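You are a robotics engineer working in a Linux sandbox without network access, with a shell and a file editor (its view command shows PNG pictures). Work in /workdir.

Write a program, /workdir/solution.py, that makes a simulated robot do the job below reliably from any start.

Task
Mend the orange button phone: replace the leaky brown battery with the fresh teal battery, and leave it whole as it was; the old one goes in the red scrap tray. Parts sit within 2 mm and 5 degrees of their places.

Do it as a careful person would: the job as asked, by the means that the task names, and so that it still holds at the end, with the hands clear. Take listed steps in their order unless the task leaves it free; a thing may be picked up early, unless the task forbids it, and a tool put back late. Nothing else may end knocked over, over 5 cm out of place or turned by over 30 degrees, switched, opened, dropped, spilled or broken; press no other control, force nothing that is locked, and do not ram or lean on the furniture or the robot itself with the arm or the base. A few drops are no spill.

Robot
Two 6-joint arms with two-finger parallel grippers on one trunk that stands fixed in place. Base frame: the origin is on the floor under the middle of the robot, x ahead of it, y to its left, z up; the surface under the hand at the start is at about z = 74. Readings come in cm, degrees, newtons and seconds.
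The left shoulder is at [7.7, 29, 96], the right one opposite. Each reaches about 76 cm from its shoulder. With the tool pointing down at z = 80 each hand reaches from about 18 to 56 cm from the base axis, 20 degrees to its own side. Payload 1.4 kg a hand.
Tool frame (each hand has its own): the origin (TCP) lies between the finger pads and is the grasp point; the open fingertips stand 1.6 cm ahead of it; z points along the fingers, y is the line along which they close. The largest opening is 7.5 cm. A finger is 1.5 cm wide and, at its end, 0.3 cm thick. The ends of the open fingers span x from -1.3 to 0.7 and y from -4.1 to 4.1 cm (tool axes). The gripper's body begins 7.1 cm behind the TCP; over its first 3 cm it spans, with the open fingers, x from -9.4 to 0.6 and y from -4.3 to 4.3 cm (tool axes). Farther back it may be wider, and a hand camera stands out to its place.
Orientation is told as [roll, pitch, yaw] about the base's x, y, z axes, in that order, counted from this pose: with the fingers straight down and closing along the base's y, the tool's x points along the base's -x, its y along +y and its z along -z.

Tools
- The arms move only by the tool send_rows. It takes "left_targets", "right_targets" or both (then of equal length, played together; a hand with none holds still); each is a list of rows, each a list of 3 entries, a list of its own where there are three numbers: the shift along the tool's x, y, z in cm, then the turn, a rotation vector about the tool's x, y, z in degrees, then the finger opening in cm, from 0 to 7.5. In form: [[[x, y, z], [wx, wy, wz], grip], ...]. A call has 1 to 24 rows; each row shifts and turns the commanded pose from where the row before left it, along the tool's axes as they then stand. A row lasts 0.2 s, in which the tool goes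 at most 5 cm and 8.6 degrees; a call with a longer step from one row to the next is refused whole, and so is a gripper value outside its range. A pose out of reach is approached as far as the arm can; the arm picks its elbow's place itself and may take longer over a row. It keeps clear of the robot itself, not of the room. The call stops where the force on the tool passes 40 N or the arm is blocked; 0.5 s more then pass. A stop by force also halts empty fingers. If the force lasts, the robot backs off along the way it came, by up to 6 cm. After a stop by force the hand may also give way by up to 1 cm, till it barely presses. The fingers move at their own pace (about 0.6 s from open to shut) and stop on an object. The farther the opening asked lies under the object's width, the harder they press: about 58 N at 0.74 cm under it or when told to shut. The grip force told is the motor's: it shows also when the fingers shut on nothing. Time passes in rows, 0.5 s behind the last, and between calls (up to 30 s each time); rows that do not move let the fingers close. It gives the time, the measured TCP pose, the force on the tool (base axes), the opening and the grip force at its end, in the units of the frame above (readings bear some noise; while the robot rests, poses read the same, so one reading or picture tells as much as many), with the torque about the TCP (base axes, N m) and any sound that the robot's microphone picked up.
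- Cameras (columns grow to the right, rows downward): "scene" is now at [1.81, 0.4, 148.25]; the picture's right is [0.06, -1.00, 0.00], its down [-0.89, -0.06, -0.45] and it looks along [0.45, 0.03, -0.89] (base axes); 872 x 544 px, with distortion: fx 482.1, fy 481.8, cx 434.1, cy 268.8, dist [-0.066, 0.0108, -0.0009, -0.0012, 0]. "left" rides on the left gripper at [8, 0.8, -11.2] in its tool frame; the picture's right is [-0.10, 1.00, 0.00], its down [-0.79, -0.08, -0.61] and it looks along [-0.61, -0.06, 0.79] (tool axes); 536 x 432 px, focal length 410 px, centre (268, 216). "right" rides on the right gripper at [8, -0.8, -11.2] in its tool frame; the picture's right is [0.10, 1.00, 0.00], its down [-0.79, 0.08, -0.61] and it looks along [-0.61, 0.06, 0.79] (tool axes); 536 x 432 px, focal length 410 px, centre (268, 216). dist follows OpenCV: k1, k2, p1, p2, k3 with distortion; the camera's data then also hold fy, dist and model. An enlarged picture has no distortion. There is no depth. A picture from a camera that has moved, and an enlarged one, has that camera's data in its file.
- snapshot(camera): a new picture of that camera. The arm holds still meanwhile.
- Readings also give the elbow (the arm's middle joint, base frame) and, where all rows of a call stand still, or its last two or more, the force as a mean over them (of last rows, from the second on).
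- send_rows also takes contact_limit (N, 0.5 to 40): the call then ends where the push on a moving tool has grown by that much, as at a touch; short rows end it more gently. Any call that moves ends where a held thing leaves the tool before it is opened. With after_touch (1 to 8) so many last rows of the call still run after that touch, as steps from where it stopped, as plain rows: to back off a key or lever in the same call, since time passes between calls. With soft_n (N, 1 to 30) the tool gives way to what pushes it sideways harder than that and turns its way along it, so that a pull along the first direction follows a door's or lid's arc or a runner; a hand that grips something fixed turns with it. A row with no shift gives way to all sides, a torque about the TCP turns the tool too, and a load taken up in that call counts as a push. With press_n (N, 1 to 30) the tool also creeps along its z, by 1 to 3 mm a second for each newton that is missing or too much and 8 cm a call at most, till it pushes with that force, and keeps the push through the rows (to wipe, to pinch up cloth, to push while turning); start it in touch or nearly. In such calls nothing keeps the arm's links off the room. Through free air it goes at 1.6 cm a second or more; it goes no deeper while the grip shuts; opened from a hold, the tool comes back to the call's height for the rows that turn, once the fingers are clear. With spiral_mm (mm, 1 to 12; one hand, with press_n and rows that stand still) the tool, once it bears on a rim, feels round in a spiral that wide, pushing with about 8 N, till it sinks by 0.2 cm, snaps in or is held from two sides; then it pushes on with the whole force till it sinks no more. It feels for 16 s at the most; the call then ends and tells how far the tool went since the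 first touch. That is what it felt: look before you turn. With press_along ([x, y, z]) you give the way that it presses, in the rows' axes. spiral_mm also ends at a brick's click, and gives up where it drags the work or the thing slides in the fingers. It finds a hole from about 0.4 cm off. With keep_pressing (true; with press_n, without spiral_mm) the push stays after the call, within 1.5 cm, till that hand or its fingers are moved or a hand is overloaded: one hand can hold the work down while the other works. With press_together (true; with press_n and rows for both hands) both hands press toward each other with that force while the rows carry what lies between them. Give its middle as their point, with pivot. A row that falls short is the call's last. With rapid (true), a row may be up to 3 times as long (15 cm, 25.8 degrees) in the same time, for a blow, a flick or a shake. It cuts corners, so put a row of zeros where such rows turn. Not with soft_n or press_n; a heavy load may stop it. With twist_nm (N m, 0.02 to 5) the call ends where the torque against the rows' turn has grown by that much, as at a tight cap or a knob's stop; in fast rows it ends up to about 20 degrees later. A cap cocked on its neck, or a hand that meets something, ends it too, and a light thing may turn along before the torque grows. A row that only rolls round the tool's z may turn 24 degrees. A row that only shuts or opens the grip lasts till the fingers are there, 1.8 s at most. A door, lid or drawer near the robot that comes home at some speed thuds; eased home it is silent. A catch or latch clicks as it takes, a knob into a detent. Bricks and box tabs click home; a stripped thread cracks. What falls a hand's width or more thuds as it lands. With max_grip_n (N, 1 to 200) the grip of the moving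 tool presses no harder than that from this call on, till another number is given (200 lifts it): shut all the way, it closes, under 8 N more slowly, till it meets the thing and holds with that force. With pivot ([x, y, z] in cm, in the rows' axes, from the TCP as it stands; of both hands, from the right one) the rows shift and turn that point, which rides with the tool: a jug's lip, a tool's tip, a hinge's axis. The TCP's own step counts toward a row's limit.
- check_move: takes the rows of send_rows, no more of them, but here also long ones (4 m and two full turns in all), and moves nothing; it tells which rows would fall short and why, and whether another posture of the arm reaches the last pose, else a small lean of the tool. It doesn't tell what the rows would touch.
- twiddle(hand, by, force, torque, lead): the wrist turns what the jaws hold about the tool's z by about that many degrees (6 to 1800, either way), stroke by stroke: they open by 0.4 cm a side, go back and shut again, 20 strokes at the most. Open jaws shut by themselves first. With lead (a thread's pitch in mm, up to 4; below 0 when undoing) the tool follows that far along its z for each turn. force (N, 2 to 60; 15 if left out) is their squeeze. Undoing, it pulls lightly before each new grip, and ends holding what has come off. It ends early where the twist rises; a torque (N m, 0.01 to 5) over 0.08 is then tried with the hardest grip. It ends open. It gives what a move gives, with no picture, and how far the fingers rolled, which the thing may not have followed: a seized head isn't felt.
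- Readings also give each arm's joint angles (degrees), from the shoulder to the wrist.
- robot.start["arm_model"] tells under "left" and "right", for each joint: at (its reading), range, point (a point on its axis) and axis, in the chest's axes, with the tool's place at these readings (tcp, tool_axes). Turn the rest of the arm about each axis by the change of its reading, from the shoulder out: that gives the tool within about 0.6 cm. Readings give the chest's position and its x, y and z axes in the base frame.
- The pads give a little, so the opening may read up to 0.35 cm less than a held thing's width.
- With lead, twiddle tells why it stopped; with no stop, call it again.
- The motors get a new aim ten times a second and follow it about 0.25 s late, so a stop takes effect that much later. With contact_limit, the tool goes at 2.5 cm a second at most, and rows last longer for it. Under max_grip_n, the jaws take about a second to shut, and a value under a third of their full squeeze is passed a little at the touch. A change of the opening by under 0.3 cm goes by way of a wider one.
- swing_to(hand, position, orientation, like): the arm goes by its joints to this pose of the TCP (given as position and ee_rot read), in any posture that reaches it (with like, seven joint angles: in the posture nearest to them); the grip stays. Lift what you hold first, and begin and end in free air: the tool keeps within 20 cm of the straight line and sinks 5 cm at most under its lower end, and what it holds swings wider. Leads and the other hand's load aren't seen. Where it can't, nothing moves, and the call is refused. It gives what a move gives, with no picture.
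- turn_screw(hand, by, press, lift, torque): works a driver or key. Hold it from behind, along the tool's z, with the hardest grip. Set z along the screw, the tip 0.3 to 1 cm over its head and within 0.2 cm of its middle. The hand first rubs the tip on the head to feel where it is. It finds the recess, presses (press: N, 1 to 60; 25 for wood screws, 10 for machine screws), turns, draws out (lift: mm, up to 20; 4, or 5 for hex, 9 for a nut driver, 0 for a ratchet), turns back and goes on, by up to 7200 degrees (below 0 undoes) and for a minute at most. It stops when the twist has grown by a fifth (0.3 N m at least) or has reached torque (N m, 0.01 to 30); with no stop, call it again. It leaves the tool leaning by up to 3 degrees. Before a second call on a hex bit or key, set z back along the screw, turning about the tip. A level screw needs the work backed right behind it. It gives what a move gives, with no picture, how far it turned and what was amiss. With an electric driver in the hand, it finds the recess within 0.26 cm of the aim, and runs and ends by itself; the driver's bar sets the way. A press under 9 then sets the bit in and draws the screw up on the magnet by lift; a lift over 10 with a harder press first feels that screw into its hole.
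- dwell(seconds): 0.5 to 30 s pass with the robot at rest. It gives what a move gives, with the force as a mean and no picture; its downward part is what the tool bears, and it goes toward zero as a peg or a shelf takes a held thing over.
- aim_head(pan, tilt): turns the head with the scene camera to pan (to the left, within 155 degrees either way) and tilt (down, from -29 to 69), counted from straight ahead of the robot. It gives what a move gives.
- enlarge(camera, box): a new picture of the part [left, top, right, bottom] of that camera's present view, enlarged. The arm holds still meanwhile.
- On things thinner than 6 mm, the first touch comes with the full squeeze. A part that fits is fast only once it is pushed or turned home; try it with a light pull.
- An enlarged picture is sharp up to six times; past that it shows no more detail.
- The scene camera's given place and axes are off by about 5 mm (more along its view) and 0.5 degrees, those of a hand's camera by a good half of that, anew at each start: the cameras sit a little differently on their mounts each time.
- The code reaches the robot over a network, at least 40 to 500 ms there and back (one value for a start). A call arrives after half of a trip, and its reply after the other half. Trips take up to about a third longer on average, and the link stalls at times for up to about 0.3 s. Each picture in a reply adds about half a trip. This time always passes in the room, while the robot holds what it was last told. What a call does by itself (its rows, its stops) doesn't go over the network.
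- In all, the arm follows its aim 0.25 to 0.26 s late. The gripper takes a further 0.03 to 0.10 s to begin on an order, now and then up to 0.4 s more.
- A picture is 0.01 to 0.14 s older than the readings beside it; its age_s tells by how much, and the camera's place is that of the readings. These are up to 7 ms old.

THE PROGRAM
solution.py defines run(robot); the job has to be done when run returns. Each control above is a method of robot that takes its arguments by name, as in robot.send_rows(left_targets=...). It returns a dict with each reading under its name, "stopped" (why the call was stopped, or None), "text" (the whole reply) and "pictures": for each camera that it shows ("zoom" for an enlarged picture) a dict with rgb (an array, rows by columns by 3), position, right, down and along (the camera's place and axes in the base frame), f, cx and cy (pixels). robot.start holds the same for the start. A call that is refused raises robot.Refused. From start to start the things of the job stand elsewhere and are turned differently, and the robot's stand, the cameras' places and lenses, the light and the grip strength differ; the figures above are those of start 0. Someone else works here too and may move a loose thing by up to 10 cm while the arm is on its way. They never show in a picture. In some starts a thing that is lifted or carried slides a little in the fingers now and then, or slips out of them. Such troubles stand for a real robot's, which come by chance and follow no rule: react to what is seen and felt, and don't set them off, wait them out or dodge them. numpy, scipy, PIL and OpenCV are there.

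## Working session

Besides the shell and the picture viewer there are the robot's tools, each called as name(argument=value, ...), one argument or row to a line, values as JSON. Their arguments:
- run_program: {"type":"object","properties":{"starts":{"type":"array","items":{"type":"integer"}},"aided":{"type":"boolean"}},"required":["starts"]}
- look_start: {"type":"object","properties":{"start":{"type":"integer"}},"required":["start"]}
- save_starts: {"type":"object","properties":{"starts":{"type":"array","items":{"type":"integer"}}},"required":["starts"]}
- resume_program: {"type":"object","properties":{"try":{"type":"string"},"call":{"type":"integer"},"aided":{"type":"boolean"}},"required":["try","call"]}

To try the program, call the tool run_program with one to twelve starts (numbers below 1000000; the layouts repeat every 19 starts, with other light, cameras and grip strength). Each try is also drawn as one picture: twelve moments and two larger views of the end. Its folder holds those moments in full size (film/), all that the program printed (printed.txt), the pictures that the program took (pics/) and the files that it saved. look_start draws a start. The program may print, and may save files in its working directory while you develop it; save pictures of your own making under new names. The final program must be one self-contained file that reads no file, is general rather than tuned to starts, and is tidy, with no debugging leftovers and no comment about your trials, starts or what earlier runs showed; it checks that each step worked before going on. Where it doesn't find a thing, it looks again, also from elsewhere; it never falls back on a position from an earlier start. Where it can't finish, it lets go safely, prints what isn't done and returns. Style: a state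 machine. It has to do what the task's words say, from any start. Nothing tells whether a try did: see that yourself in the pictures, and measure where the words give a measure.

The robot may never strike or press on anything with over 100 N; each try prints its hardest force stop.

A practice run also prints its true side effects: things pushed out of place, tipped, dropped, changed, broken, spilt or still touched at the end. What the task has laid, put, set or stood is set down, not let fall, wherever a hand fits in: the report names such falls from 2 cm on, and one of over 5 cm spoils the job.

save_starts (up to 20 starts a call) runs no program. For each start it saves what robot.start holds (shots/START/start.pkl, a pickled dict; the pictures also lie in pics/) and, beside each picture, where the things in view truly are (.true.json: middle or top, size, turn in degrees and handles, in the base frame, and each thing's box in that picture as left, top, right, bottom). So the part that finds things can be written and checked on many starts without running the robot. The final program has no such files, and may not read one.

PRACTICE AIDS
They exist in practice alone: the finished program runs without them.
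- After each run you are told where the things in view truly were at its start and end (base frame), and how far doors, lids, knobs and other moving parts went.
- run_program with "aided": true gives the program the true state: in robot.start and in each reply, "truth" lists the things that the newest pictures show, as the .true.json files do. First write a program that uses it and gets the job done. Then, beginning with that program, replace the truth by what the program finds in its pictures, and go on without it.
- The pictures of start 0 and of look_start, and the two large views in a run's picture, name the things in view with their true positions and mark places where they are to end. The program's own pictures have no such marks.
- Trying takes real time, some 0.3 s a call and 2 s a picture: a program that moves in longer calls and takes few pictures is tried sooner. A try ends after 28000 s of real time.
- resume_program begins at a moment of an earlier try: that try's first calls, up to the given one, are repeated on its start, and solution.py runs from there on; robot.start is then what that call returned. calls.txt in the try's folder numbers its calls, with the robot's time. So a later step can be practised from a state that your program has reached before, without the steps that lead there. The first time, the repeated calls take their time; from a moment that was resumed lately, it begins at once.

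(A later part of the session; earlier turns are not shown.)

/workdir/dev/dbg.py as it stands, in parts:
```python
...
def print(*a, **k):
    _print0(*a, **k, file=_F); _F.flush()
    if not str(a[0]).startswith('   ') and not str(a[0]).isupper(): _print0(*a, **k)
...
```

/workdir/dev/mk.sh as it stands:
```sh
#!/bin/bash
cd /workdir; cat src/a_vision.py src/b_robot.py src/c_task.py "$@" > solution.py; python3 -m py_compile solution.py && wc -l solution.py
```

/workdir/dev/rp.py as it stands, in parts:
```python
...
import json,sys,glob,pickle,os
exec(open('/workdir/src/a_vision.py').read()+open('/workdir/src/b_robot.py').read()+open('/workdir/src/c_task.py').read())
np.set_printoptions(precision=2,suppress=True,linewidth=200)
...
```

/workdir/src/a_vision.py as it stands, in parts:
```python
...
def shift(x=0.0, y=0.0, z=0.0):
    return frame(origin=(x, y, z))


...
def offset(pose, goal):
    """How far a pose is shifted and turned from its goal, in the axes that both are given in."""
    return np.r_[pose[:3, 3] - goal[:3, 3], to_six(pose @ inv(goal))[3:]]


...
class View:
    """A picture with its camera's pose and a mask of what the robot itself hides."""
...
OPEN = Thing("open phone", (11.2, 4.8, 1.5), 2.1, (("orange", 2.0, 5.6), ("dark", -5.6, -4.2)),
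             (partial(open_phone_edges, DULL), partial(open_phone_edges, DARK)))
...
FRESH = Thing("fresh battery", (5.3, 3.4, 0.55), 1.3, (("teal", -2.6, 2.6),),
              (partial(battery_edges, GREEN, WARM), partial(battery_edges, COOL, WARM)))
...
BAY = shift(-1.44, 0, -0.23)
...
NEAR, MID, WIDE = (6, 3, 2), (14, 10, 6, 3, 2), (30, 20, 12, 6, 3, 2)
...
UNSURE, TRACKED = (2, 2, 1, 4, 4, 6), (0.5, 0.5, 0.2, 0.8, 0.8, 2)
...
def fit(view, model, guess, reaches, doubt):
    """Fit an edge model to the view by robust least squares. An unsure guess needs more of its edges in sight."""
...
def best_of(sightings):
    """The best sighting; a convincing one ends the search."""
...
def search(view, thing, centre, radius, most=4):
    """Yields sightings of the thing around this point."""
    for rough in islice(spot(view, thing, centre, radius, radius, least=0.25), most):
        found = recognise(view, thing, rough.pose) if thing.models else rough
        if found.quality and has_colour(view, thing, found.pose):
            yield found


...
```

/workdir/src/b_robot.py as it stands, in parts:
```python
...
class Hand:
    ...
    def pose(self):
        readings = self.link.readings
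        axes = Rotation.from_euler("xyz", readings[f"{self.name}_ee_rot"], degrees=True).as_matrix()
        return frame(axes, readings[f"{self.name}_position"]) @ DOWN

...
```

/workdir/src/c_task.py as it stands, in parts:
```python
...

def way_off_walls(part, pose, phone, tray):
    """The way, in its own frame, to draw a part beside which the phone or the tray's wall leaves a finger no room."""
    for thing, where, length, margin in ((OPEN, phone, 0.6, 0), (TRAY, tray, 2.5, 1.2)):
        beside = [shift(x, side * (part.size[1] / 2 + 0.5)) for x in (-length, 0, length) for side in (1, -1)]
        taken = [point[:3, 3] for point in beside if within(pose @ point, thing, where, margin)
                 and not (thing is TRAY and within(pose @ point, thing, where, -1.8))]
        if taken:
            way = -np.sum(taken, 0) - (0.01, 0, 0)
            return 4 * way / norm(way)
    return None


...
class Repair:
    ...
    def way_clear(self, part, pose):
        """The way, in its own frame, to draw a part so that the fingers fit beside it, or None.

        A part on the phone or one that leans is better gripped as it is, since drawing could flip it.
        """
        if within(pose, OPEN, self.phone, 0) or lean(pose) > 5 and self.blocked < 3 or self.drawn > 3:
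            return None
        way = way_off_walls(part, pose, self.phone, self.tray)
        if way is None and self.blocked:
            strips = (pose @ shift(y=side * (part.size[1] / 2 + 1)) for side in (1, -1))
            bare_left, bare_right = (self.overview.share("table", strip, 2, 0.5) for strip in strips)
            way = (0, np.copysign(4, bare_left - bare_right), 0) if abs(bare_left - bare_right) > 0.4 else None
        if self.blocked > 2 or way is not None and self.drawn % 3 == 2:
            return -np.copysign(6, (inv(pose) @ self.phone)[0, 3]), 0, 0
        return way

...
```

View /workdir/v/m.jpg

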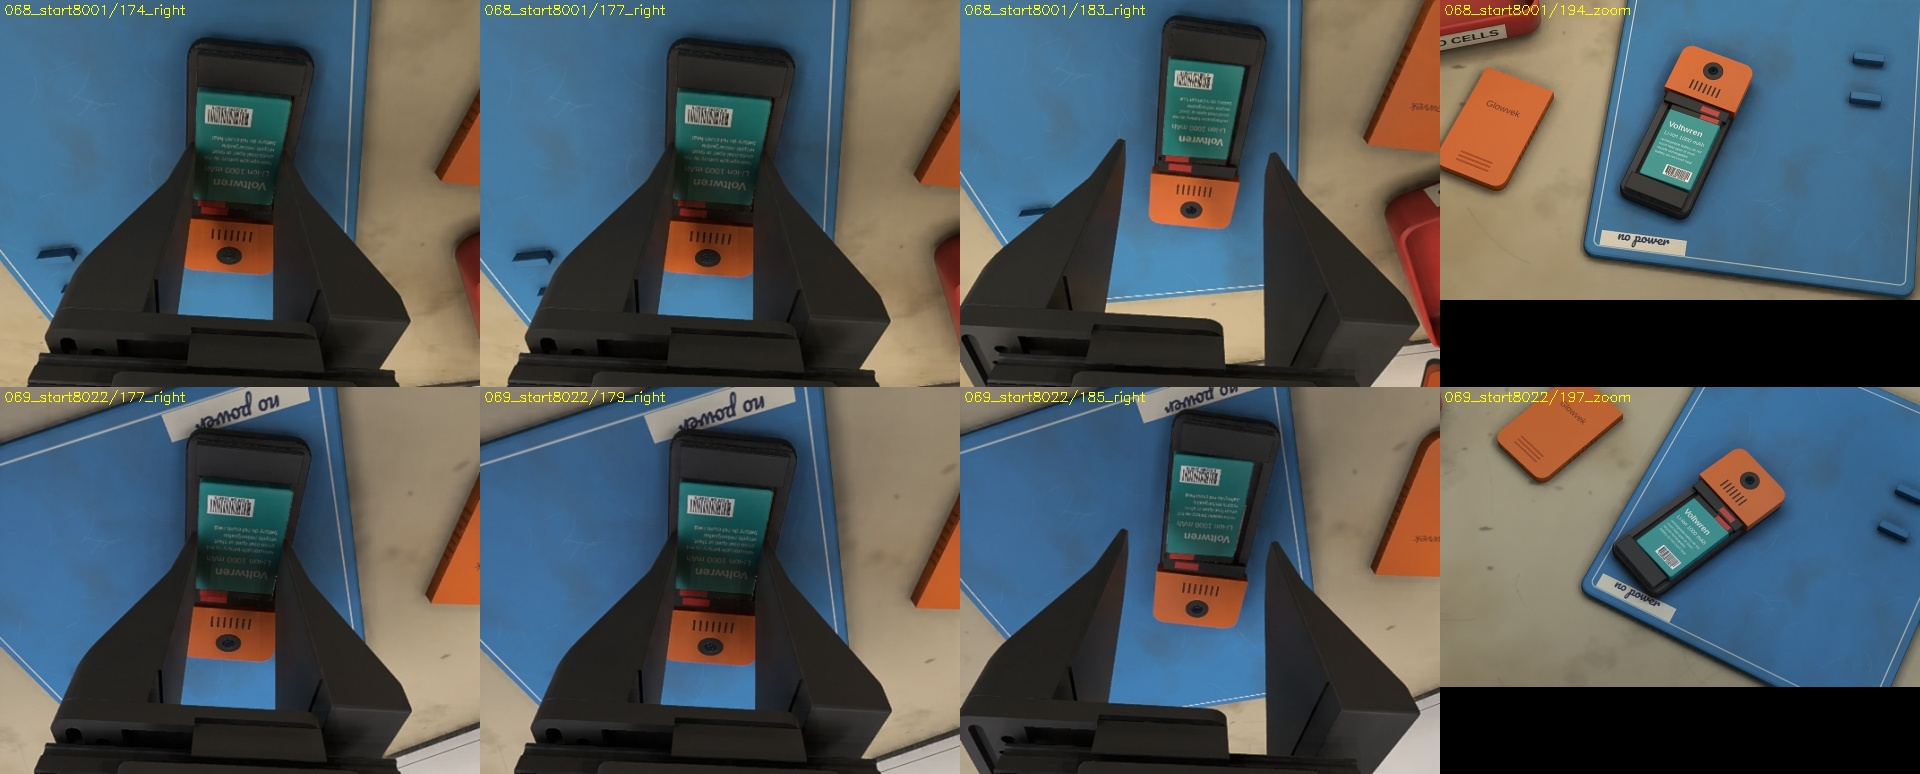

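View /workdir/v/m2.jpg

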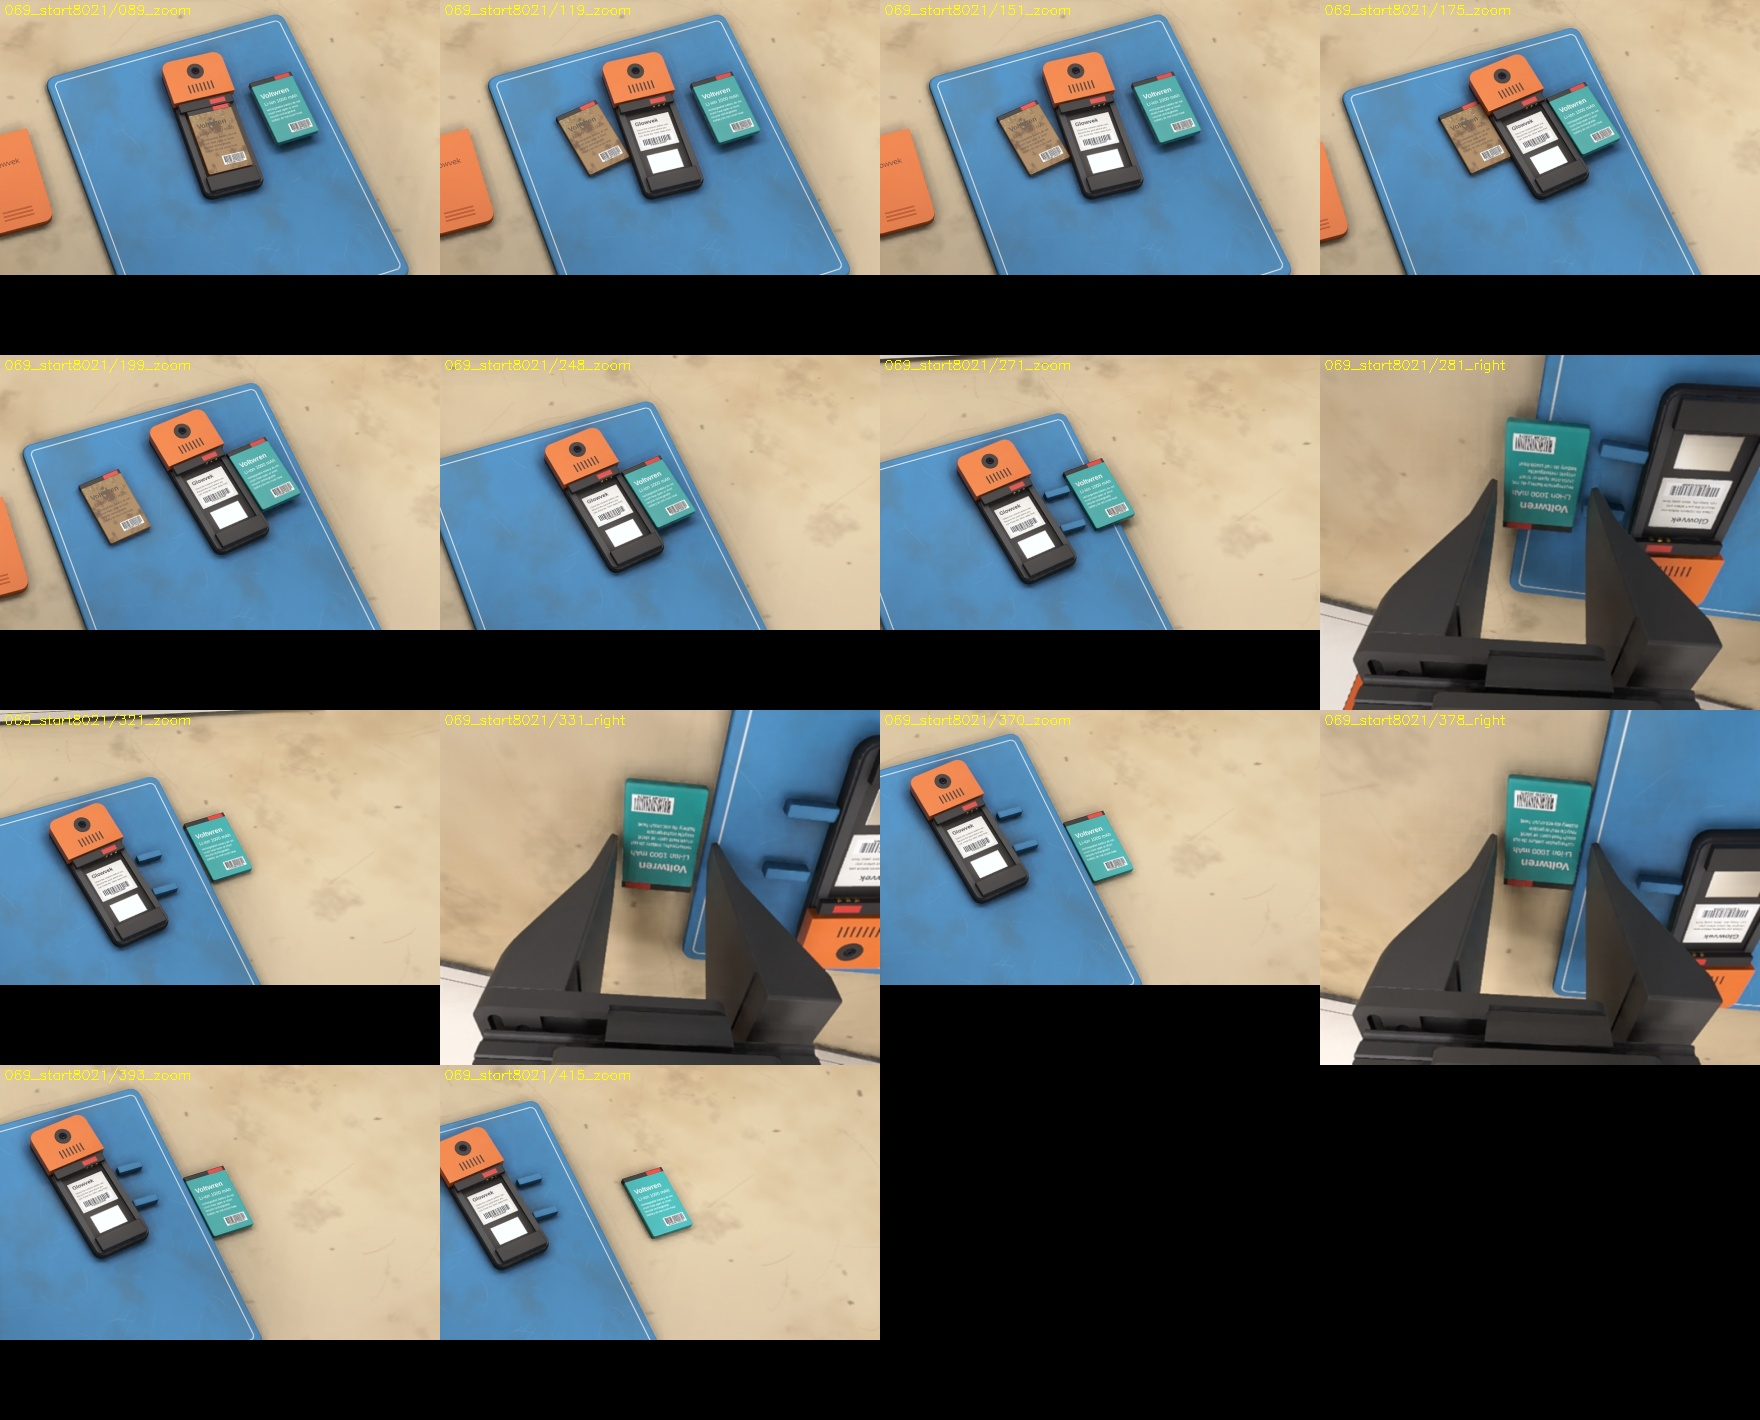

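```bash
cd /workdir && python3 - <<'E'
import sys; sys.path.insert(0,'dev'); from ed import Ed
with Ed('src/c_task.py') as e:
    e.rep('def way_off_walls(part, pose, phone, tray):','def way_off_walls(part, pose, phone, tray, room):')
    e.rep('side * (part.size[1] / 2 + 0.5)) for x in','side * (part.size[1] / 2 + room)) for x in')
    e.rep('way = way_off_walls(part, pose, self.phone, self.tray)','way = way_off_walls(part, pose, self.phone, self.tray, room=1.5 if self.blocked else 0.5)')
E
cat dev/dbg.py; dev/mk.sh dev/dbg.py
```

```text
# ======== development logging ========
import sys as _sys, pickle as _pickle, time as _time
np.set_printoptions(precision=2, suppress=True, linewidth=200)
_F = open('log.txt', 'w'); _print0 = print
def print(*a, **k):
    _print0(*a, **k, file=_F); _F.flush()
    if not str(a[0]).startswith('   ') and not str(a[0]).isupper(): _print0(*a, **k)
_LOG = []; _N = [0]; _TRUTH = {}
def _who(d=2):
    f = _sys._getframe(d); names = []
    while f and len(names) < 3:
        if not f.f_code.co_name.startswith(('<', '_')): names.append(f.f_code.co_name)
        f = f.f_back
    return '<'.join(names)
def _tr(r):
    for t in r.get('truth', []) or []:
        if 'centre' in t and any(k in t['name'] for k in ('phone', 'battery', 'tray', 'pad')) and 'leaflet' not in t['name']:
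            v = (t['centre'], t['yaw'] + 90, t['tilt'], t['foot_top_z'])
            if _TRUTH.get(t['name']) != v: print('        TRUE', t['name'], *v)
            _TRUTH[t['name']] = v
_act0 = Link.act
def _act(self, control, **a):
    r = _act0(self, control, **a)
    h = 'left' if 'left_targets' in a else 'right' if 'right_targets' in a else None
    if h:
        extra = [l for l in r['text'].split('\n') if not l.startswith(('left_', 'right_', 'chest', 'head', 'clock', 'left joints', 'right joints')) and l.strip()]
        rows = np.array([[*x[0], *x[1]] for x in a[h + '_targets']])
        print('      %s t%.0f %s n%d by' % (h[0].upper(), r['clock'], _who(3), len(rows)), rows.sum(0), '->', r[h + '_position'], r[h + '_ee_rot'], 'F', r[h + '_ft_force'], 'w', r[h + '_width'], (r['stopped'] or '')[:60], [e[:100] for e in extra if 'stopped in row' not in e] or '')
    _tr(r); return r
Link.act = _act
def _picture(self, camera, box=None):
    r = self.robot.snapshot(camera=camera) if box is None else self.robot.enlarge(camera=camera, box=[float(e) for e in box])
    _N[0] += 1; _tr(r); p = r['pictures'][camera if box is None else 'zoom']; _LAST[:] = [p]
    rgb = np.minimum(p["rgb"] * _CAST.get(camera, 1), 255).round()
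    return {**p, "rgb": np.minimum(rgb * self.gains.get(camera, 1), 255), "gain": _CAST.get(camera, 1) * self.gains.get(camera, 1)}
_CAST = {}
_wb0 = white_balance
def white_balance(g, **k):
    s = _wb0(g, **k); print('    gains', s); return s
_LAST = []
Link.picture = _picture
_vinit = View.__init__
def _vi(self, picture, pose=None):
    _vinit(self, picture, pose); self.n = _N[0]; self.meta = {k: v for k, v in picture.items() if k != 'rgb'}
View.__init__ = _vi
def _note(kind, view, thing, guess, s, doubt=None):
    _LOG.append(dict(kind=kind, n=view.n, meta=view.meta, cam=view.pose, hidden=np.packbits(view.hidden), thing=thing.name, guess=guess, pose=s.pose, q=s.quality, doubt=doubt, truth=dict(_TRUTH)))
    print('    #%d %s %s q%.2f' % (view.n, kind, thing.name, s.quality), to_six(s.pose) if s.pose is not None else None, _who(3))
_follow0, _rec0, _off0, _spot0 = follow, recognise, offset, spot
_holds0 = holds_old_battery
def holds_old_battery(view, tray):
    s = _holds0(view, tray); print('    #%d holds_old' % view.n, s); return s
def follow(view, thing, last, doubt):
    s = _follow0(view, thing, last, doubt); _note('follow', view, thing, last, s, doubt); return s
def recognise(view, thing, rough):
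    s = _rec0(view, thing, rough); _note('recognise', view, thing, rough, s); return s
def spot(view, thing, *a, **k):
    s = list(islice(_spot0(view, thing, *a, **k), 30)); print('    #%d spot %s' % (view.n, thing.name), [(round(x.quality, 2), to_six(x.pose)[[0, 1, 5]]) for x in s[:4]]); return iter(s)
def offset(a, b):
    e = _off0(a, b)
    if _sys._getframe(1).f_code.co_name not in ('solve', 'move', 'nudge', 'go'): print('   ERR', e, _who())
    return e
_share0 = View.share
def _share(self, colour, *a):
    s = _share0(self, colour, *a); print('    #%d share %s %.2f' % (self.n, colour, s)); return s
View.share = _share
_hc0 = has_colour
def has_colour(view, thing, pose):
    s = _hc0(view, thing, pose)
    if not s: print('    #%d no colour %s' % (view.n, thing.name))
    return s
_fl0 = find_leaflet
def find_leaflet(view):
    s = _fl0(view); print('    #%d leaflet' % view.n, to_six(s)); return s
_run0 = run
def run(robot):
    _tr(robot.start)
    try: _run0(robot)
    finally: _pickle.dump(_LOG, open('log.pkl', 'wb')); print('pictures', _N[0])
1524 solution.py
```

run_program(
  starts=[8001,8022,8021],
  aided=true,
)

```text
start 8001: the program ran to its end; ended at 273 s after 213 calls; force stops 0; side effects: none; picture: runs/070_start8001/film.png
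truly, at the start (base frame, cm): orange button phone middle [42.8, -2.8, 75.3], turned -113.0 degrees; fresh teal battery middle [46.6, -13.8, 75.6], turned -98.0 degrees; orange battery cover middle [41.2, -2.1, 75.7], turned -113.0 degrees; scrap top [56.4, 14.7, 74.4], turned -77.0 degrees; blue repair pad middle [44.5, -7.2, 74.6], turned -98.0 degrees; red scrap tray middle [56.4, 14.7, 75.5], turned -77.0 degrees
truly, at the end (base frame, cm): orange button phone middle [42.1, -2.6, 75.3], turned -112.0 degrees; orange battery cover middle [40.4, -1.9, 75.7], turned -112.0 degrees; leaky brown battery middle [57.5, 14.6, 74.7], turned -92.0 degrees; scrap top [56.4, 14.7, 74.4], turned -77.0 degrees; blue repair pad middle [44.5, -7.2, 74.6], turned -98.0 degrees; red scrap tray middle [56.4, 14.7, 75.5], turned -77.0 degrees
The phone has its fresh battery and is closed; the old battery is in the scrap tray.
pictures 86

start 8022: the program ran to its end; ended at 297 s after 214 calls; force stops 0; side effects: none; picture: runs/070_start8022/film.png
truly, at the start (base frame, cm): orange button phone middle [38.1, -7.1, 75.3], turned -136.0 degrees; fresh teal battery middle [38.9, -19.4, 75.6], turned -118.0 degrees; orange battery cover middle [36.8, -5.9, 75.7], turned -136.0 degrees; scrap top [45.0, 19.9, 74.4], turned -127.0 degrees; red scrap tray middle [45.0, 19.9, 75.5], turned -127.0 degrees; blue repair pad middle [39.1, -12.5, 74.6], turned -118.0 degrees; battery leaflet middle [69.5, -14.0, 87.3], turned -92.0 degrees
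truly, at the end (base frame, cm): orange button phone middle [38.2, -6.6, 75.3], turned -136.0 degrees; orange battery cover middle [37.0, -5.3, 75.7], turned -137.0 degrees; leaky brown battery middle [45.0, 19.4, 74.7], turned -87.0 degrees; scrap top [45.0, 19.9, 74.4], turned -127.0 degrees; red scrap tray middle [45.0, 19.9, 75.5], turned -127.0 degrees; blue repair pad middle [39.1, -12.5, 74.6], turned -118.0 degrees
The phone has its fresh battery and is closed; the old battery is in the scrap tray.
pictures 87

start 8021: the program ran to its end; ended at 278 s after 215 calls; force stops 0; side effects: none; picture: runs/070_start8021/film.png
truly, at the start (base frame, cm): orange button phone middle [38.1, -11.9, 75.3], turned -75.0 degrees; fresh teal battery middle [39.3, -17.6, 75.6], turned -72.0 degrees; orange battery cover middle [36.4, -12.4, 75.7], turned -75.0 degrees; scrap top [37.7, 18.1, 74.4], turned -111.0 degrees; red scrap tray middle [37.7, 18.1, 75.5], turned -111.0 degrees; blue repair pad middle [34.5, -12.6, 74.6], turned -72.0 degrees; battery leaflet middle [63.7, -12.1, 87.3], turned -87.0 degrees
truly, at the end (base frame, cm): orange button phone middle [38.3, -12.1, 75.3], turned -75.0 degrees; orange battery cover middle [36.5, -12.6, 75.7], turned -74.0 degrees; leaky brown battery middle [37.7, 16.7, 74.7], turned -40.0 degrees; scrap top [37.7, 18.1, 74.4], turned -112.0 degrees; red scrap tray middle [37.7, 18.1, 75.5], turned -112.0 degrees; blue repair pad middle [34.5, -12.6, 74.6], turned -72.0 degrees
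The phone has its fresh battery and is closed; the old battery is in the scrap tray.
pictures 83
```

```bash
cd /workdir && for r in 070_start8001 070_start8022; do echo == $r; awk '/^SEAT_FRESH/{p=1} /^SURVEY/{if(p)exit} p' runs/$r/log.txt | grep -v "follow" | cut -c1-210; done
```

```text
== 070_start8001
SEAT_FRESH
      R t194 move<go<carry n5 by [-0.15  0.07 -2.45 -0.13 -0.28 -0.  ] -> [46.84, -13.83, 79.28] [0.4, -0.2, -5.0] F [-3.3, -1.4, -0.3] w 3.33  
        TRUE fresh teal battery [46.6, -13.7, 77.7] -8.0 0 [77.4, 78.0]
      R t197 move<go<carry n10 by [ 8.19 10.71  0.08  0.08  0.85 13.84] -> [40.96, -1.71, 79.78] [0.4, 0.1, -18.5] F [-4.3, -1.7, -0.5] w 3.33  
        TRUE fresh teal battery [40.9, -1.7, 78.1] -22.0 1 [77.8, 78.4]
   ERR [ 0.   -0.   -0.   -0.08  0.   -0.01] has_moved<still<seat
   ERR [-0.16  0.07  2.44  0.43 -0.25  0.56] seat<seat_fresh<step
      R t199 move<nudge<seat n5 by [-0.22 -0.32  1.99  1.06  0.37  0.78] -> [41.05, -1.79, 78.04] [-0.3, 0.3, -19.2] F [-1.1, -1.1, 0.2] w 3.33  
        TRUE fresh teal battery [40.9, -1.8, 76.4] -22.0 1 [76.1, 76.7]
   ERR [ 0.11 -0.03 -0.01 -0.06 -0.15 -0.08] has_moved<still<seat
   ERR [-0.15  0.    0.75 -0.27  0.24 -0.09] seat<seat_fresh<step
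      R t201 move<nudge<seat n3 by [-0.21  0.12 -0.54 -0.69 -0.6  -0.32] -> [41.16, -1.79, 78.01] [0.0, 0.1, -19.2] F [0.4, 1.2, -2.1] w 3.33  
        TRUE fresh teal battery [41.0, -1.7, 76.3] -22.0 0 [76.0, 76.6]
   ERR [ 0.04 -0.05  0.03 -0.05 -0.06 -0.06] has_moved<still<seat
   ERR [-0.1   0.08  0.69  0.02  0.12 -0.07] seat<seat_fresh<step
      R t203 move<nudge<seat n4 by [ 0.04 -0.2   0.79  0.48  0.26 -0.05] -> [41.14, -1.93, 77.57] [-0.1, 0.1, -19.0] F [2.2, 0.7, 0.1] w 3.33  
        TRUE orange button phone [42.3, -2.4, 75.3] -22.0 0 [74.6, 76.1]
        TRUE fresh teal battery [40.9, -1.8, 75.9] -22.0 0 [75.6, 76.1]
   ERR [-0.04 -0.02  0.01  0.08  0.07 -0.03] has_moved<still<seat
   ERR [-0.04 -0.03  0.23 -0.14  0.05  0.18] seat<seat_fresh<step
      R t204 move<nudge<seat n3 by [-0.03  0.04  0.35 -0.1  -0.04  0.39] -> [41.25, -1.88, 77.36] [0.1, -0.1, -19.2] F [0.1, -0.5, 0.3] w 3.33  
        TRUE fresh teal battery [41.0, -1.8, 75.7] -22.0 0 [75.4, 76.0]
   ERR [ 0.01 -0.02 -0.03 -0.03 -0.04 -0.03] has_moved<still<seat
   ERR [ 0.04  0.07  0.06  0.09 -0.03  0.02] seat<seat_fresh<step
      R t207 jaws<ease_off<seat_fresh n4 by [0. 0. 0. 0. 0. 0.] -> [41.24, -1.88, 77.25] [0.0, -0.1, -19.3] F [-4.2, -2.4, 0.4] w 4.07  
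        TRUE orange button phone [42.2, -2.6, 75.3] -22.0 0 [74.6, 76.1]
        TRUE fresh teal battery [40.9, -2.1, 75.6] -22.0 0 [75.3, 75.8]
      R t208 move<lift_off<ease_off n4 by [-0.15  0.2  -1.53 -0.5  -0.37  0.  ] -> [41.36, -1.94, 78.07] [-0.1, 0.2, -19.4] F [0.8, -0.1, -0.3] w 3.8  
      R t210 jaws<release<ease_off n4 by [0. 0. 0. 0. 0. 0.] -> [41.4, -1.87, 78.23] [0.1, 0.0, -19.4] F [1.3, 1.0, -0.4] w 5.81  
      R t211 move<go<rise n3 by [-0.  0. -2.  0.  0. -0.] -> [41.34, -1.98, 80.03] [0.0, 0.1, -19.4] F [0.6, -0.9, -0.1] w 5.81  
   ERR [ 0.04  0.04 -0.03  0.07  0.04  0.02] check_battery<seat_fresh<step
== 070_start8022
SEAT_FRESH
      R t199 move<go<carry n5 by [-0.15  0.12 -2.53 -0.18 -0.25 -0.  ] -> [39.01, -19.41, 79.12] [0.9, -0.6, -22.9] F [3.4, 0.8, -1.8] w 3.32  
        TRUE fresh teal battery [38.9, -19.4, 77.7] -28.0 0 [77.5, 78.0]
        TRUE fresh teal battery [39.0, -19.4, 77.8] -28.0 0 [77.5, 78.1]
      R t202 move<go<carry n10 by [ 9.73 11.    0.39  0.31  1.99 18.39] -> [36.49, -4.92, 79.35] [1.0, 1.2, -41.1] F [2.2, -0.1, -1.1] w 3.32  
        TRUE fresh teal battery [36.7, -5.3, 77.8] -46.0 1 [77.5, 78.1]
   ERR [ 0.   -0.   -0.   -0.05 -0.   -0.01] has_moved<still<seat
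   ERR [-0.32 -0.05  2.22  0.18  0.88 -0.04] seat<seat_fresh<step
      R t206 move<nudge<seat n5 by [-0.33 -0.02  1.43  0.3  -1.14 -0.03] -> [36.81, -4.93, 78.16] [1.1, 0.4, -41.2] F [-0.5, 0.3, 0.0] w 3.32  
        TRUE fresh teal battery [37.0, -5.3, 76.7] -46.0 0 [76.4, 76.9]
   ERR [ 0.01 -0.1  -0.06 -0.14 -0.01 -0.19] has_moved<still<seat
   ERR [-0.1   0.21  1.08  0.34  0.12  0.09] seat<seat_fresh<step
      R t208 move<nudge<seat n3 by [-0.2  -0.25  0.12  0.5  -0.1   0.28] -> [36.75, -5.16, 77.84] [0.4, 0.2, -41.2] F [0.1, 0.1, 0.2] w 3.32  
        TRUE fresh teal battery [36.9, -5.5, 76.3] -46.0 0 [76.0, 76.6]
   ERR [ 0.01 -0.05 -0.01 -0.05  0.06  0.04] has_moved<still<seat
   ERR [-0.03  0.01  0.77 -0.28 -0.04  0.03] seat<seat_fresh<step
      R t210 move<nudge<seat n3 by [ 0.04  0.07  0.33 -0.46  0.24 -0.24] -> [36.73, -5.21, 77.56] [0.7, 0.1, -41.3] F [1.9, 0.5, 0.8] w 3.32  
        TRUE fresh teal battery [36.9, -5.5, 76.1] -46.0 0 [75.8, 76.4]
   ERR [ 0.01 -0.04 -0.02 -0.04 -0.02 -0.12] has_moved<still<seat
   ERR [-0.03 -0.02  0.51 -0.   -0.21  0.07] seat<seat_fresh<step
      R t212 move<nudge<seat n3 by [-0.02  0.01  0.35 -0.    0.15  0.05] -> [36.72, -5.25, 77.23] [0.5, 0.3, -41.4] F [-0.3, -0.5, 1.1] w 3.32  
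        TRUE fresh teal battery [36.8, -5.5, 75.7] -46.0 0 [75.4, 76.0]
   ERR [ 0.04 -0.02  0.01  0.05  0.11 -0.07] has_moved<still<seat
   ERR [-0.05 -0.08  0.15 -0.14 -0.06  0.04] seat<seat_fresh<step
      R t214 jaws<ease_off<seat_fresh n4 by [0. 0. 0. 0. 0. 0.] -> [36.76, -5.2, 77.23] [0.7, 0.4, -41.4] F [0.2, -1.0, 0.0] w 3.89  
        TRUE orange button phone [38.1, -6.4, 75.3] -46.0 0 [74.6, 76.1]
        TRUE fresh teal battery [37.0, -5.3, 75.6] -46.0 0 [75.3, 75.8]
      R t216 move<lift_off<ease_off n4 by [-0.07  0.28 -1.46 -0.6  -0.17 -0.01] -> [36.88, -5.16, 78.02] [0.5, 0.5, -41.3] F [-0.5, 0.0, -0.3] w 3.89  
        TRUE orange button phone [38.0, -6.4, 75.3] -46.0 0 [74.6, 76.1]
        TRUE fresh teal battery [37.0, -5.4, 75.6] -46.0 0 [75.3, 75.8]
      R t218 move<lift_off<ease_off n3 by [ 0.22 -0.05 -1.    0.    0.    0.04] -> [36.69, -5.11, 79.03] [0.6, 0.5, -41.2] F [0.6, 0.0, 0.3] w 3.89  
      R t219 jaws<release<ease_off n4 by [0. 0. 0. 0. 0. 0.] -> [36.74, -5.08, 79.18] [0.9, 0.4, -41.2] F [-0.1, 0.7, -0.1] w 5.85  
      R t221 move<go<rise n3 by [ 0.01  0.03 -2.    0.    0.   -0.  ] -> [36.59, -5.25, 81.0] [0.5, 0.5, -41.3] F [-0.3, 0.1, 0.2] w 5.85  
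   ERR [ 0.   -0.04 -0.05  0.06 -0.06 -0.04] check_battery<seat_fresh<step
```

```bash
cd /workdir && cat runs/068_start8001/pics/177_right.json | head -c 700; echo; cat > dev/seatchk.py <<'E'
import sys,json,cv2,numpy as np
exec(open('src/a_vision.py').read())
np.set_printoptions(precision=2,suppress=True)
def load(f):
    m=json.load(open(f.replace('.png','.json'))); m['rgb']=cv2.imread(f)[...,::-1]; return View(m)
for run,ph,ns in (('068_start8001',(42.4,-2.5,-22),(170,172,174,177,183)),('069_start8022',(38,-6.6,-47),(173,175,177,179,185))):
    for n in ns:
        v=load(f'runs/{run}/pics/{n}_right.png')
        dark=(v.rgb.max(-1)<70); 
        v.hidden[165:,:212]=1; v.hidden[165:,322:]=1
        p=best_of(search(v,OPEN,(ph[0],ph[1],76.1),8))
        b=best_of(fit(v,m,p.pose@shift(z=z)@BAY,MID,TRACKED) for z in (0,.3,.6,1) for m in FRESH.models)
        print(run,n,round(p.quality,2),round(b.quality,2),offset(inv(p.pose)@b.pose,BAY), v.pose[:3,3])
E
python3 dev/seatchk.py; grep -n "" runs/068_start8001/calls.txt | sed -n 148,170p
```

```text
{"position": [33.29, -0.07, 88.48], "right": [0.226, 0.9741, 0.0028], "down": [0.7707, -0.1805, 0.6111], "along": [0.5958, -0.1359, -0.7916], "f": 409.8, "cx": 268.0, "cy": 216.0, "age_s": 0.055}
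068_start8001 170 0.83 0.93 [-0.02  0.13  0.5   0.11  0.05  0.05] [33.41  0.08 88.84]
068_start8001 172 0.81 0.92 [ 0.04  0.04  0.58  0.06 -0.32 -0.02] [33.35  0.03 88.97]
068_start8001 174 0.87 0.92 [-0.02 -0.14  0.27 -0.02 -0.19 -0.02] [33.23 -0.03 88.6 ]
068_start8001 177 0.87 0.97 [-0.01 -0.12  0.14  0.01  0.16  0.4 ] [33.29 -0.07 88.48]
068_start8001 183 1.0 1.0 [ 0.03 -0.22  0.01 -0.3  -0.21  0.3 ] [33.13  0.12 92.23]
069_start8022 173 0.81 0.92 [-0.08  0.1   1.    0.1  -0.03 -0.31] [30.25 -0.1  89.42]
069_start8022 175 0.89 0.97 [-0.02  0.03  0.74 -0.03 -0.21 -0.06] [30.13 -0.12 89.12]
069_start8022 177 0.83 0.92 [-0.03 -0.01  0.38  0.04 -0.14 -0.1 ] [30.11 -0.13 88.75]
069_start8022 179 0.88 0.98 [-0.01 -0.14  0.12 -0.04 -0.01  0.15] [30.08 -0.15 88.46]
069_start8022 185 0.99 0.94 [-0.04 -0.35  0.09 -0.24 -0.03  1.02] [30.05 -0.17 91.25]
148:148 188.7 s snapshot
149:149 191.2 s send_rows
150:150 191.3 s snapshot
151:151 193.3 s send_rows
152:152 193.4 s snapshot
153:153 195.1 s send_rows
154:154 196.6 s send_rows
155:155 197.8 s send_rows
156:156 199.5 s send_rows
157:157 200.5 s send_rows
158:158 200.7 s snapshot
159:159 203.9 s send_rows
160:160 205.0 s aim_head
161:161 205.1 s snapshot
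162:162 206.6 s aim_head
163:163 206.8 s snapshot
164:164 207.2 s enlarge
165:165 210.6 s enlarge
166:166 212.7 s aim_head
167:167 212.9 s snapshot
168:168 213.3 s enlarge
169:169 218.8 s send_rows
170:170 219.0 s snapshot
```

```bash
cd /workdir && python3 - <<'E'
import cv2,numpy as np
fs=['068_start8001/pics/177_right','068_start8001/pics/183_right','068_start8001/pics/274_right','069_start8022/pics/179_right','069_start8022/pics/185_right','069_start8022/pics/292_right','069_start8022/pics/244_right']
t=[cv2.resize(cv2.convertScaleAbs(cv2.imread(f'runs/{f}.png')[10:270,190:380],alpha=1.8),None,fx=2.4,fy=2.4,interpolation=cv2.INTER_CUBIC) for f in fs]
t.insert(3,t[0]*0)
cv2.imwrite('v/m.jpg',np.vstack([np.hstack(t[:4]),np.hstack(t[4:])]))
E
grep -h "check_battery<seat_fresh" runs/06[5-7]*/log.txt runs/070*/log.txt | cut -c1-70
```

```text
    #54 follow open phone q0.99 [42.59 -5.31 76.01  0.34  1.79 24.25] 
    #54 follow fresh battery q1.00 [41.23 -5.87 75.77  0.3   1.62 24.1
   ERR [-0.02  0.04 -0.06 -0.06 -0.16 -0.08] check_battery<seat_fresh<
    #56 follow open phone q1.00 [ 36.76  -5.47  75.98  -1.27   2.6  -3
    #56 follow fresh battery q0.99 [ 35.62  -4.63  75.75  -1.16   2.61
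   ERR [ 0.03  0.03 -0.04  0.09  0.03  0.16] check_battery<seat_fresh<
    #53 follow open phone q1.00 [ 36.7   -3.84  76.09  -0.01   3.38 -3
    #53 follow fresh battery q0.97 [ 35.49  -2.94  75.91  -0.01   3.36
   ERR [-0.05  0.   -0.03  0.   -0.02 -0.09] check_battery<seat_fresh<
    #52 follow open phone q1.00 [ 37.91 -11.05  76.13   2.94  -1.47  1
    #52 follow fresh battery q0.99 [ 36.51 -11.4   75.78   3.02  -1.67
   ERR [-0.02 -0.04 -0.07  0.06 -0.21 -0.19] check_battery<seat_fresh<
    #55 follow open phone q1.00 [ 37.81  -6.5   76.16   1.28   0.68 -3
    #55 follow fresh battery q0.98 [ 36.66  -5.61  75.91   1.3    0.57
   ERR [-0.01 -0.03 -0.05  0.06 -0.1  -0.07] check_battery<seat_fresh<
    #55 follow open phone q1.00 [42.64 -5.36 76.01  0.04  1.83 19.32] 
    #55 follow fresh battery q1.00 [41.29 -5.87 75.74  0.1   1.63 19.5
   ERR [ 0.01 -0.04 -0.08  0.02 -0.2   0.27] check_battery<seat_fresh<
    #53 follow open phone q1.00 [ 40.48 -11.26  76.08   1.1    0.35  2
    #53 follow fresh battery q1.00 [ 39.16 -11.79  75.8    1.2    0.24
   ERR [ 0.01 -0.05 -0.05  0.08 -0.12  0.03] check_battery<seat_fresh<
    #54 follow open phone q1.00 [50.36 -5.88 76.3   0.38 -0.77 -9.59] 
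    #54 follow fresh battery q1.00 [48.91 -5.59 76.07  0.51 -0.93 -9.5
   ERR [-0.04  0.04  0.02  0.14 -0.16  0.06] check_battery<seat_fresh<
    #51 follow open phone q0.99 [ 31.09 -17.1   76.06  -0.13  -0.48 -3
    #51 follow fresh battery q0.99 [ 29.9  -16.19  75.8   -0.14  -0.63
   ERR [-0.06  0.05 -0.02  0.04 -0.14  0.08] check_battery<seat_fresh<
    #55 follow open phone q0.99 [37.55 -2.03 75.77  0.87  3.74  3.32] 
    #55 follow fresh battery q1.00 [36.11 -2.07 75.61  0.93  3.72  3.3
   ERR [ 0.02  0.04 -0.03  0.05 -0.02  0.04] check_battery<seat_fresh<
    #56 follow open phone q1.00 [ 33.72 -14.91  76.06   2.67   1.04   
    #56 follow fresh battery q1.00 [ 32.23 -15.04  75.81   2.7    0.86
   ERR [-0.05 -0.05 -0.04  0.03 -0.19 -0.05] check_battery<seat_fresh<
    #126 follow open phone q0.99 [ 39.61 -19.84  75.94   0.3    1.28  
    #126 follow fresh battery q1.00 [ 38.19 -19.97  75.69   0.29   1.1
   ERR [ 0.01  0.   -0.06 -0.01 -0.17 -0.86] check_battery<seat_fresh<
    #61 follow open phone q1.00 [ 41.93  -8.02  76.19   1.48   0.03 -2
    #61 follow fresh battery q1.00 [ 40.62  -7.38  75.94   1.52  -0.11
   ERR [-0.02 -0.06 -0.03  0.07 -0.13 -0.09] check_battery<seat_fresh<
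    #62 follow open phone q0.98 [31.59 -8.39 76.3  -0.8  -3.1  30.65] 
    #62 follow fresh battery q0.99 [30.37 -9.17 75.95 -0.79 -3.18 30.5
   ERR [-0.03 -0.05 -0.05 -0.01 -0.08 -0.14] check_battery<seat_fresh<
    #58 follow open phone q1.00 [43.82  9.85 76.16  2.49 -0.33 13.71] 
    #58 follow fresh battery q1.00 [42.44  9.53 75.91  2.55 -0.32 13.7
   ERR [ 0.03  0.   -0.    0.06 -0.    0.06] check_battery<seat_fresh<
    #55 follow open phone q1.00 [ 34.15 -14.77  76.14   2.82   0.98   
    #55 follow fresh battery q0.98 [ 32.67 -14.85  75.85   2.78   0.8 
   ERR [-0.04 -0.04 -0.08 -0.04 -0.19 -0.05] check_battery<seat_fresh<
    #57 follow open phone q1.00 [40.66 -3.74 76.29  1.94 -0.56 -8.64] 
    #57 follow fresh battery q1.00 [39.24 -3.57 76.03  2.   -0.6  -8.7
   ERR [ 0.01 -0.05 -0.02  0.05 -0.04 -0.09] check_battery<seat_fresh<
    #57 follow open phone q1.00 [ 38.1   -4.07  76.6    4.21  -2.88 -3
    #57 follow fresh battery q1.00 [ 36.91  -3.31  76.28   4.25  -2.93
   ERR [ 0.02 -0.04 -0.05  0.05 -0.04 -0.19] check_battery<seat_fresh<
    #63 follow open phone q1.00 [ 37.14  -3.75  76.26   0.62   0.39 -2
    #63 follow fresh battery q1.00 [ 35.77  -3.19  76.     0.62   0.37
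   ERR [-0.04 -0.02 -0.04  0.   -0.01 -0.02] check_battery<seat_fresh<
    #61 follow open phone q1.00 [ 42.14  -2.58  76.27   0.2    0.69 -1
    #61 follow fresh battery q1.00 [ 40.82  -2.09  76.03   0.28   0.72
   ERR [ 0.04  0.04 -0.03  0.07  0.04  0.02] check_battery<seat_fresh<
    #56 follow open phone q1.00 [ 37.93 -11.19  76.18   2.95  -1.4   1
    #56 follow fresh battery q1.00 [ 36.52 -11.5   75.82   3.    -1.58
   ERR [-0.01 -0.01 -0.09  0.03 -0.18  0.4 ] check_battery<seat_fresh<
    #57 follow open phone q1.00 [ 37.79  -5.76  76.21   1.21   0.89 -4
    #57 follow fresh battery q1.00 [ 36.68  -4.84  75.95   1.24   0.81
   ERR [ 0.   -0.04 -0.05  0.06 -0.06 -0.04] check_battery<seat_fresh<
```

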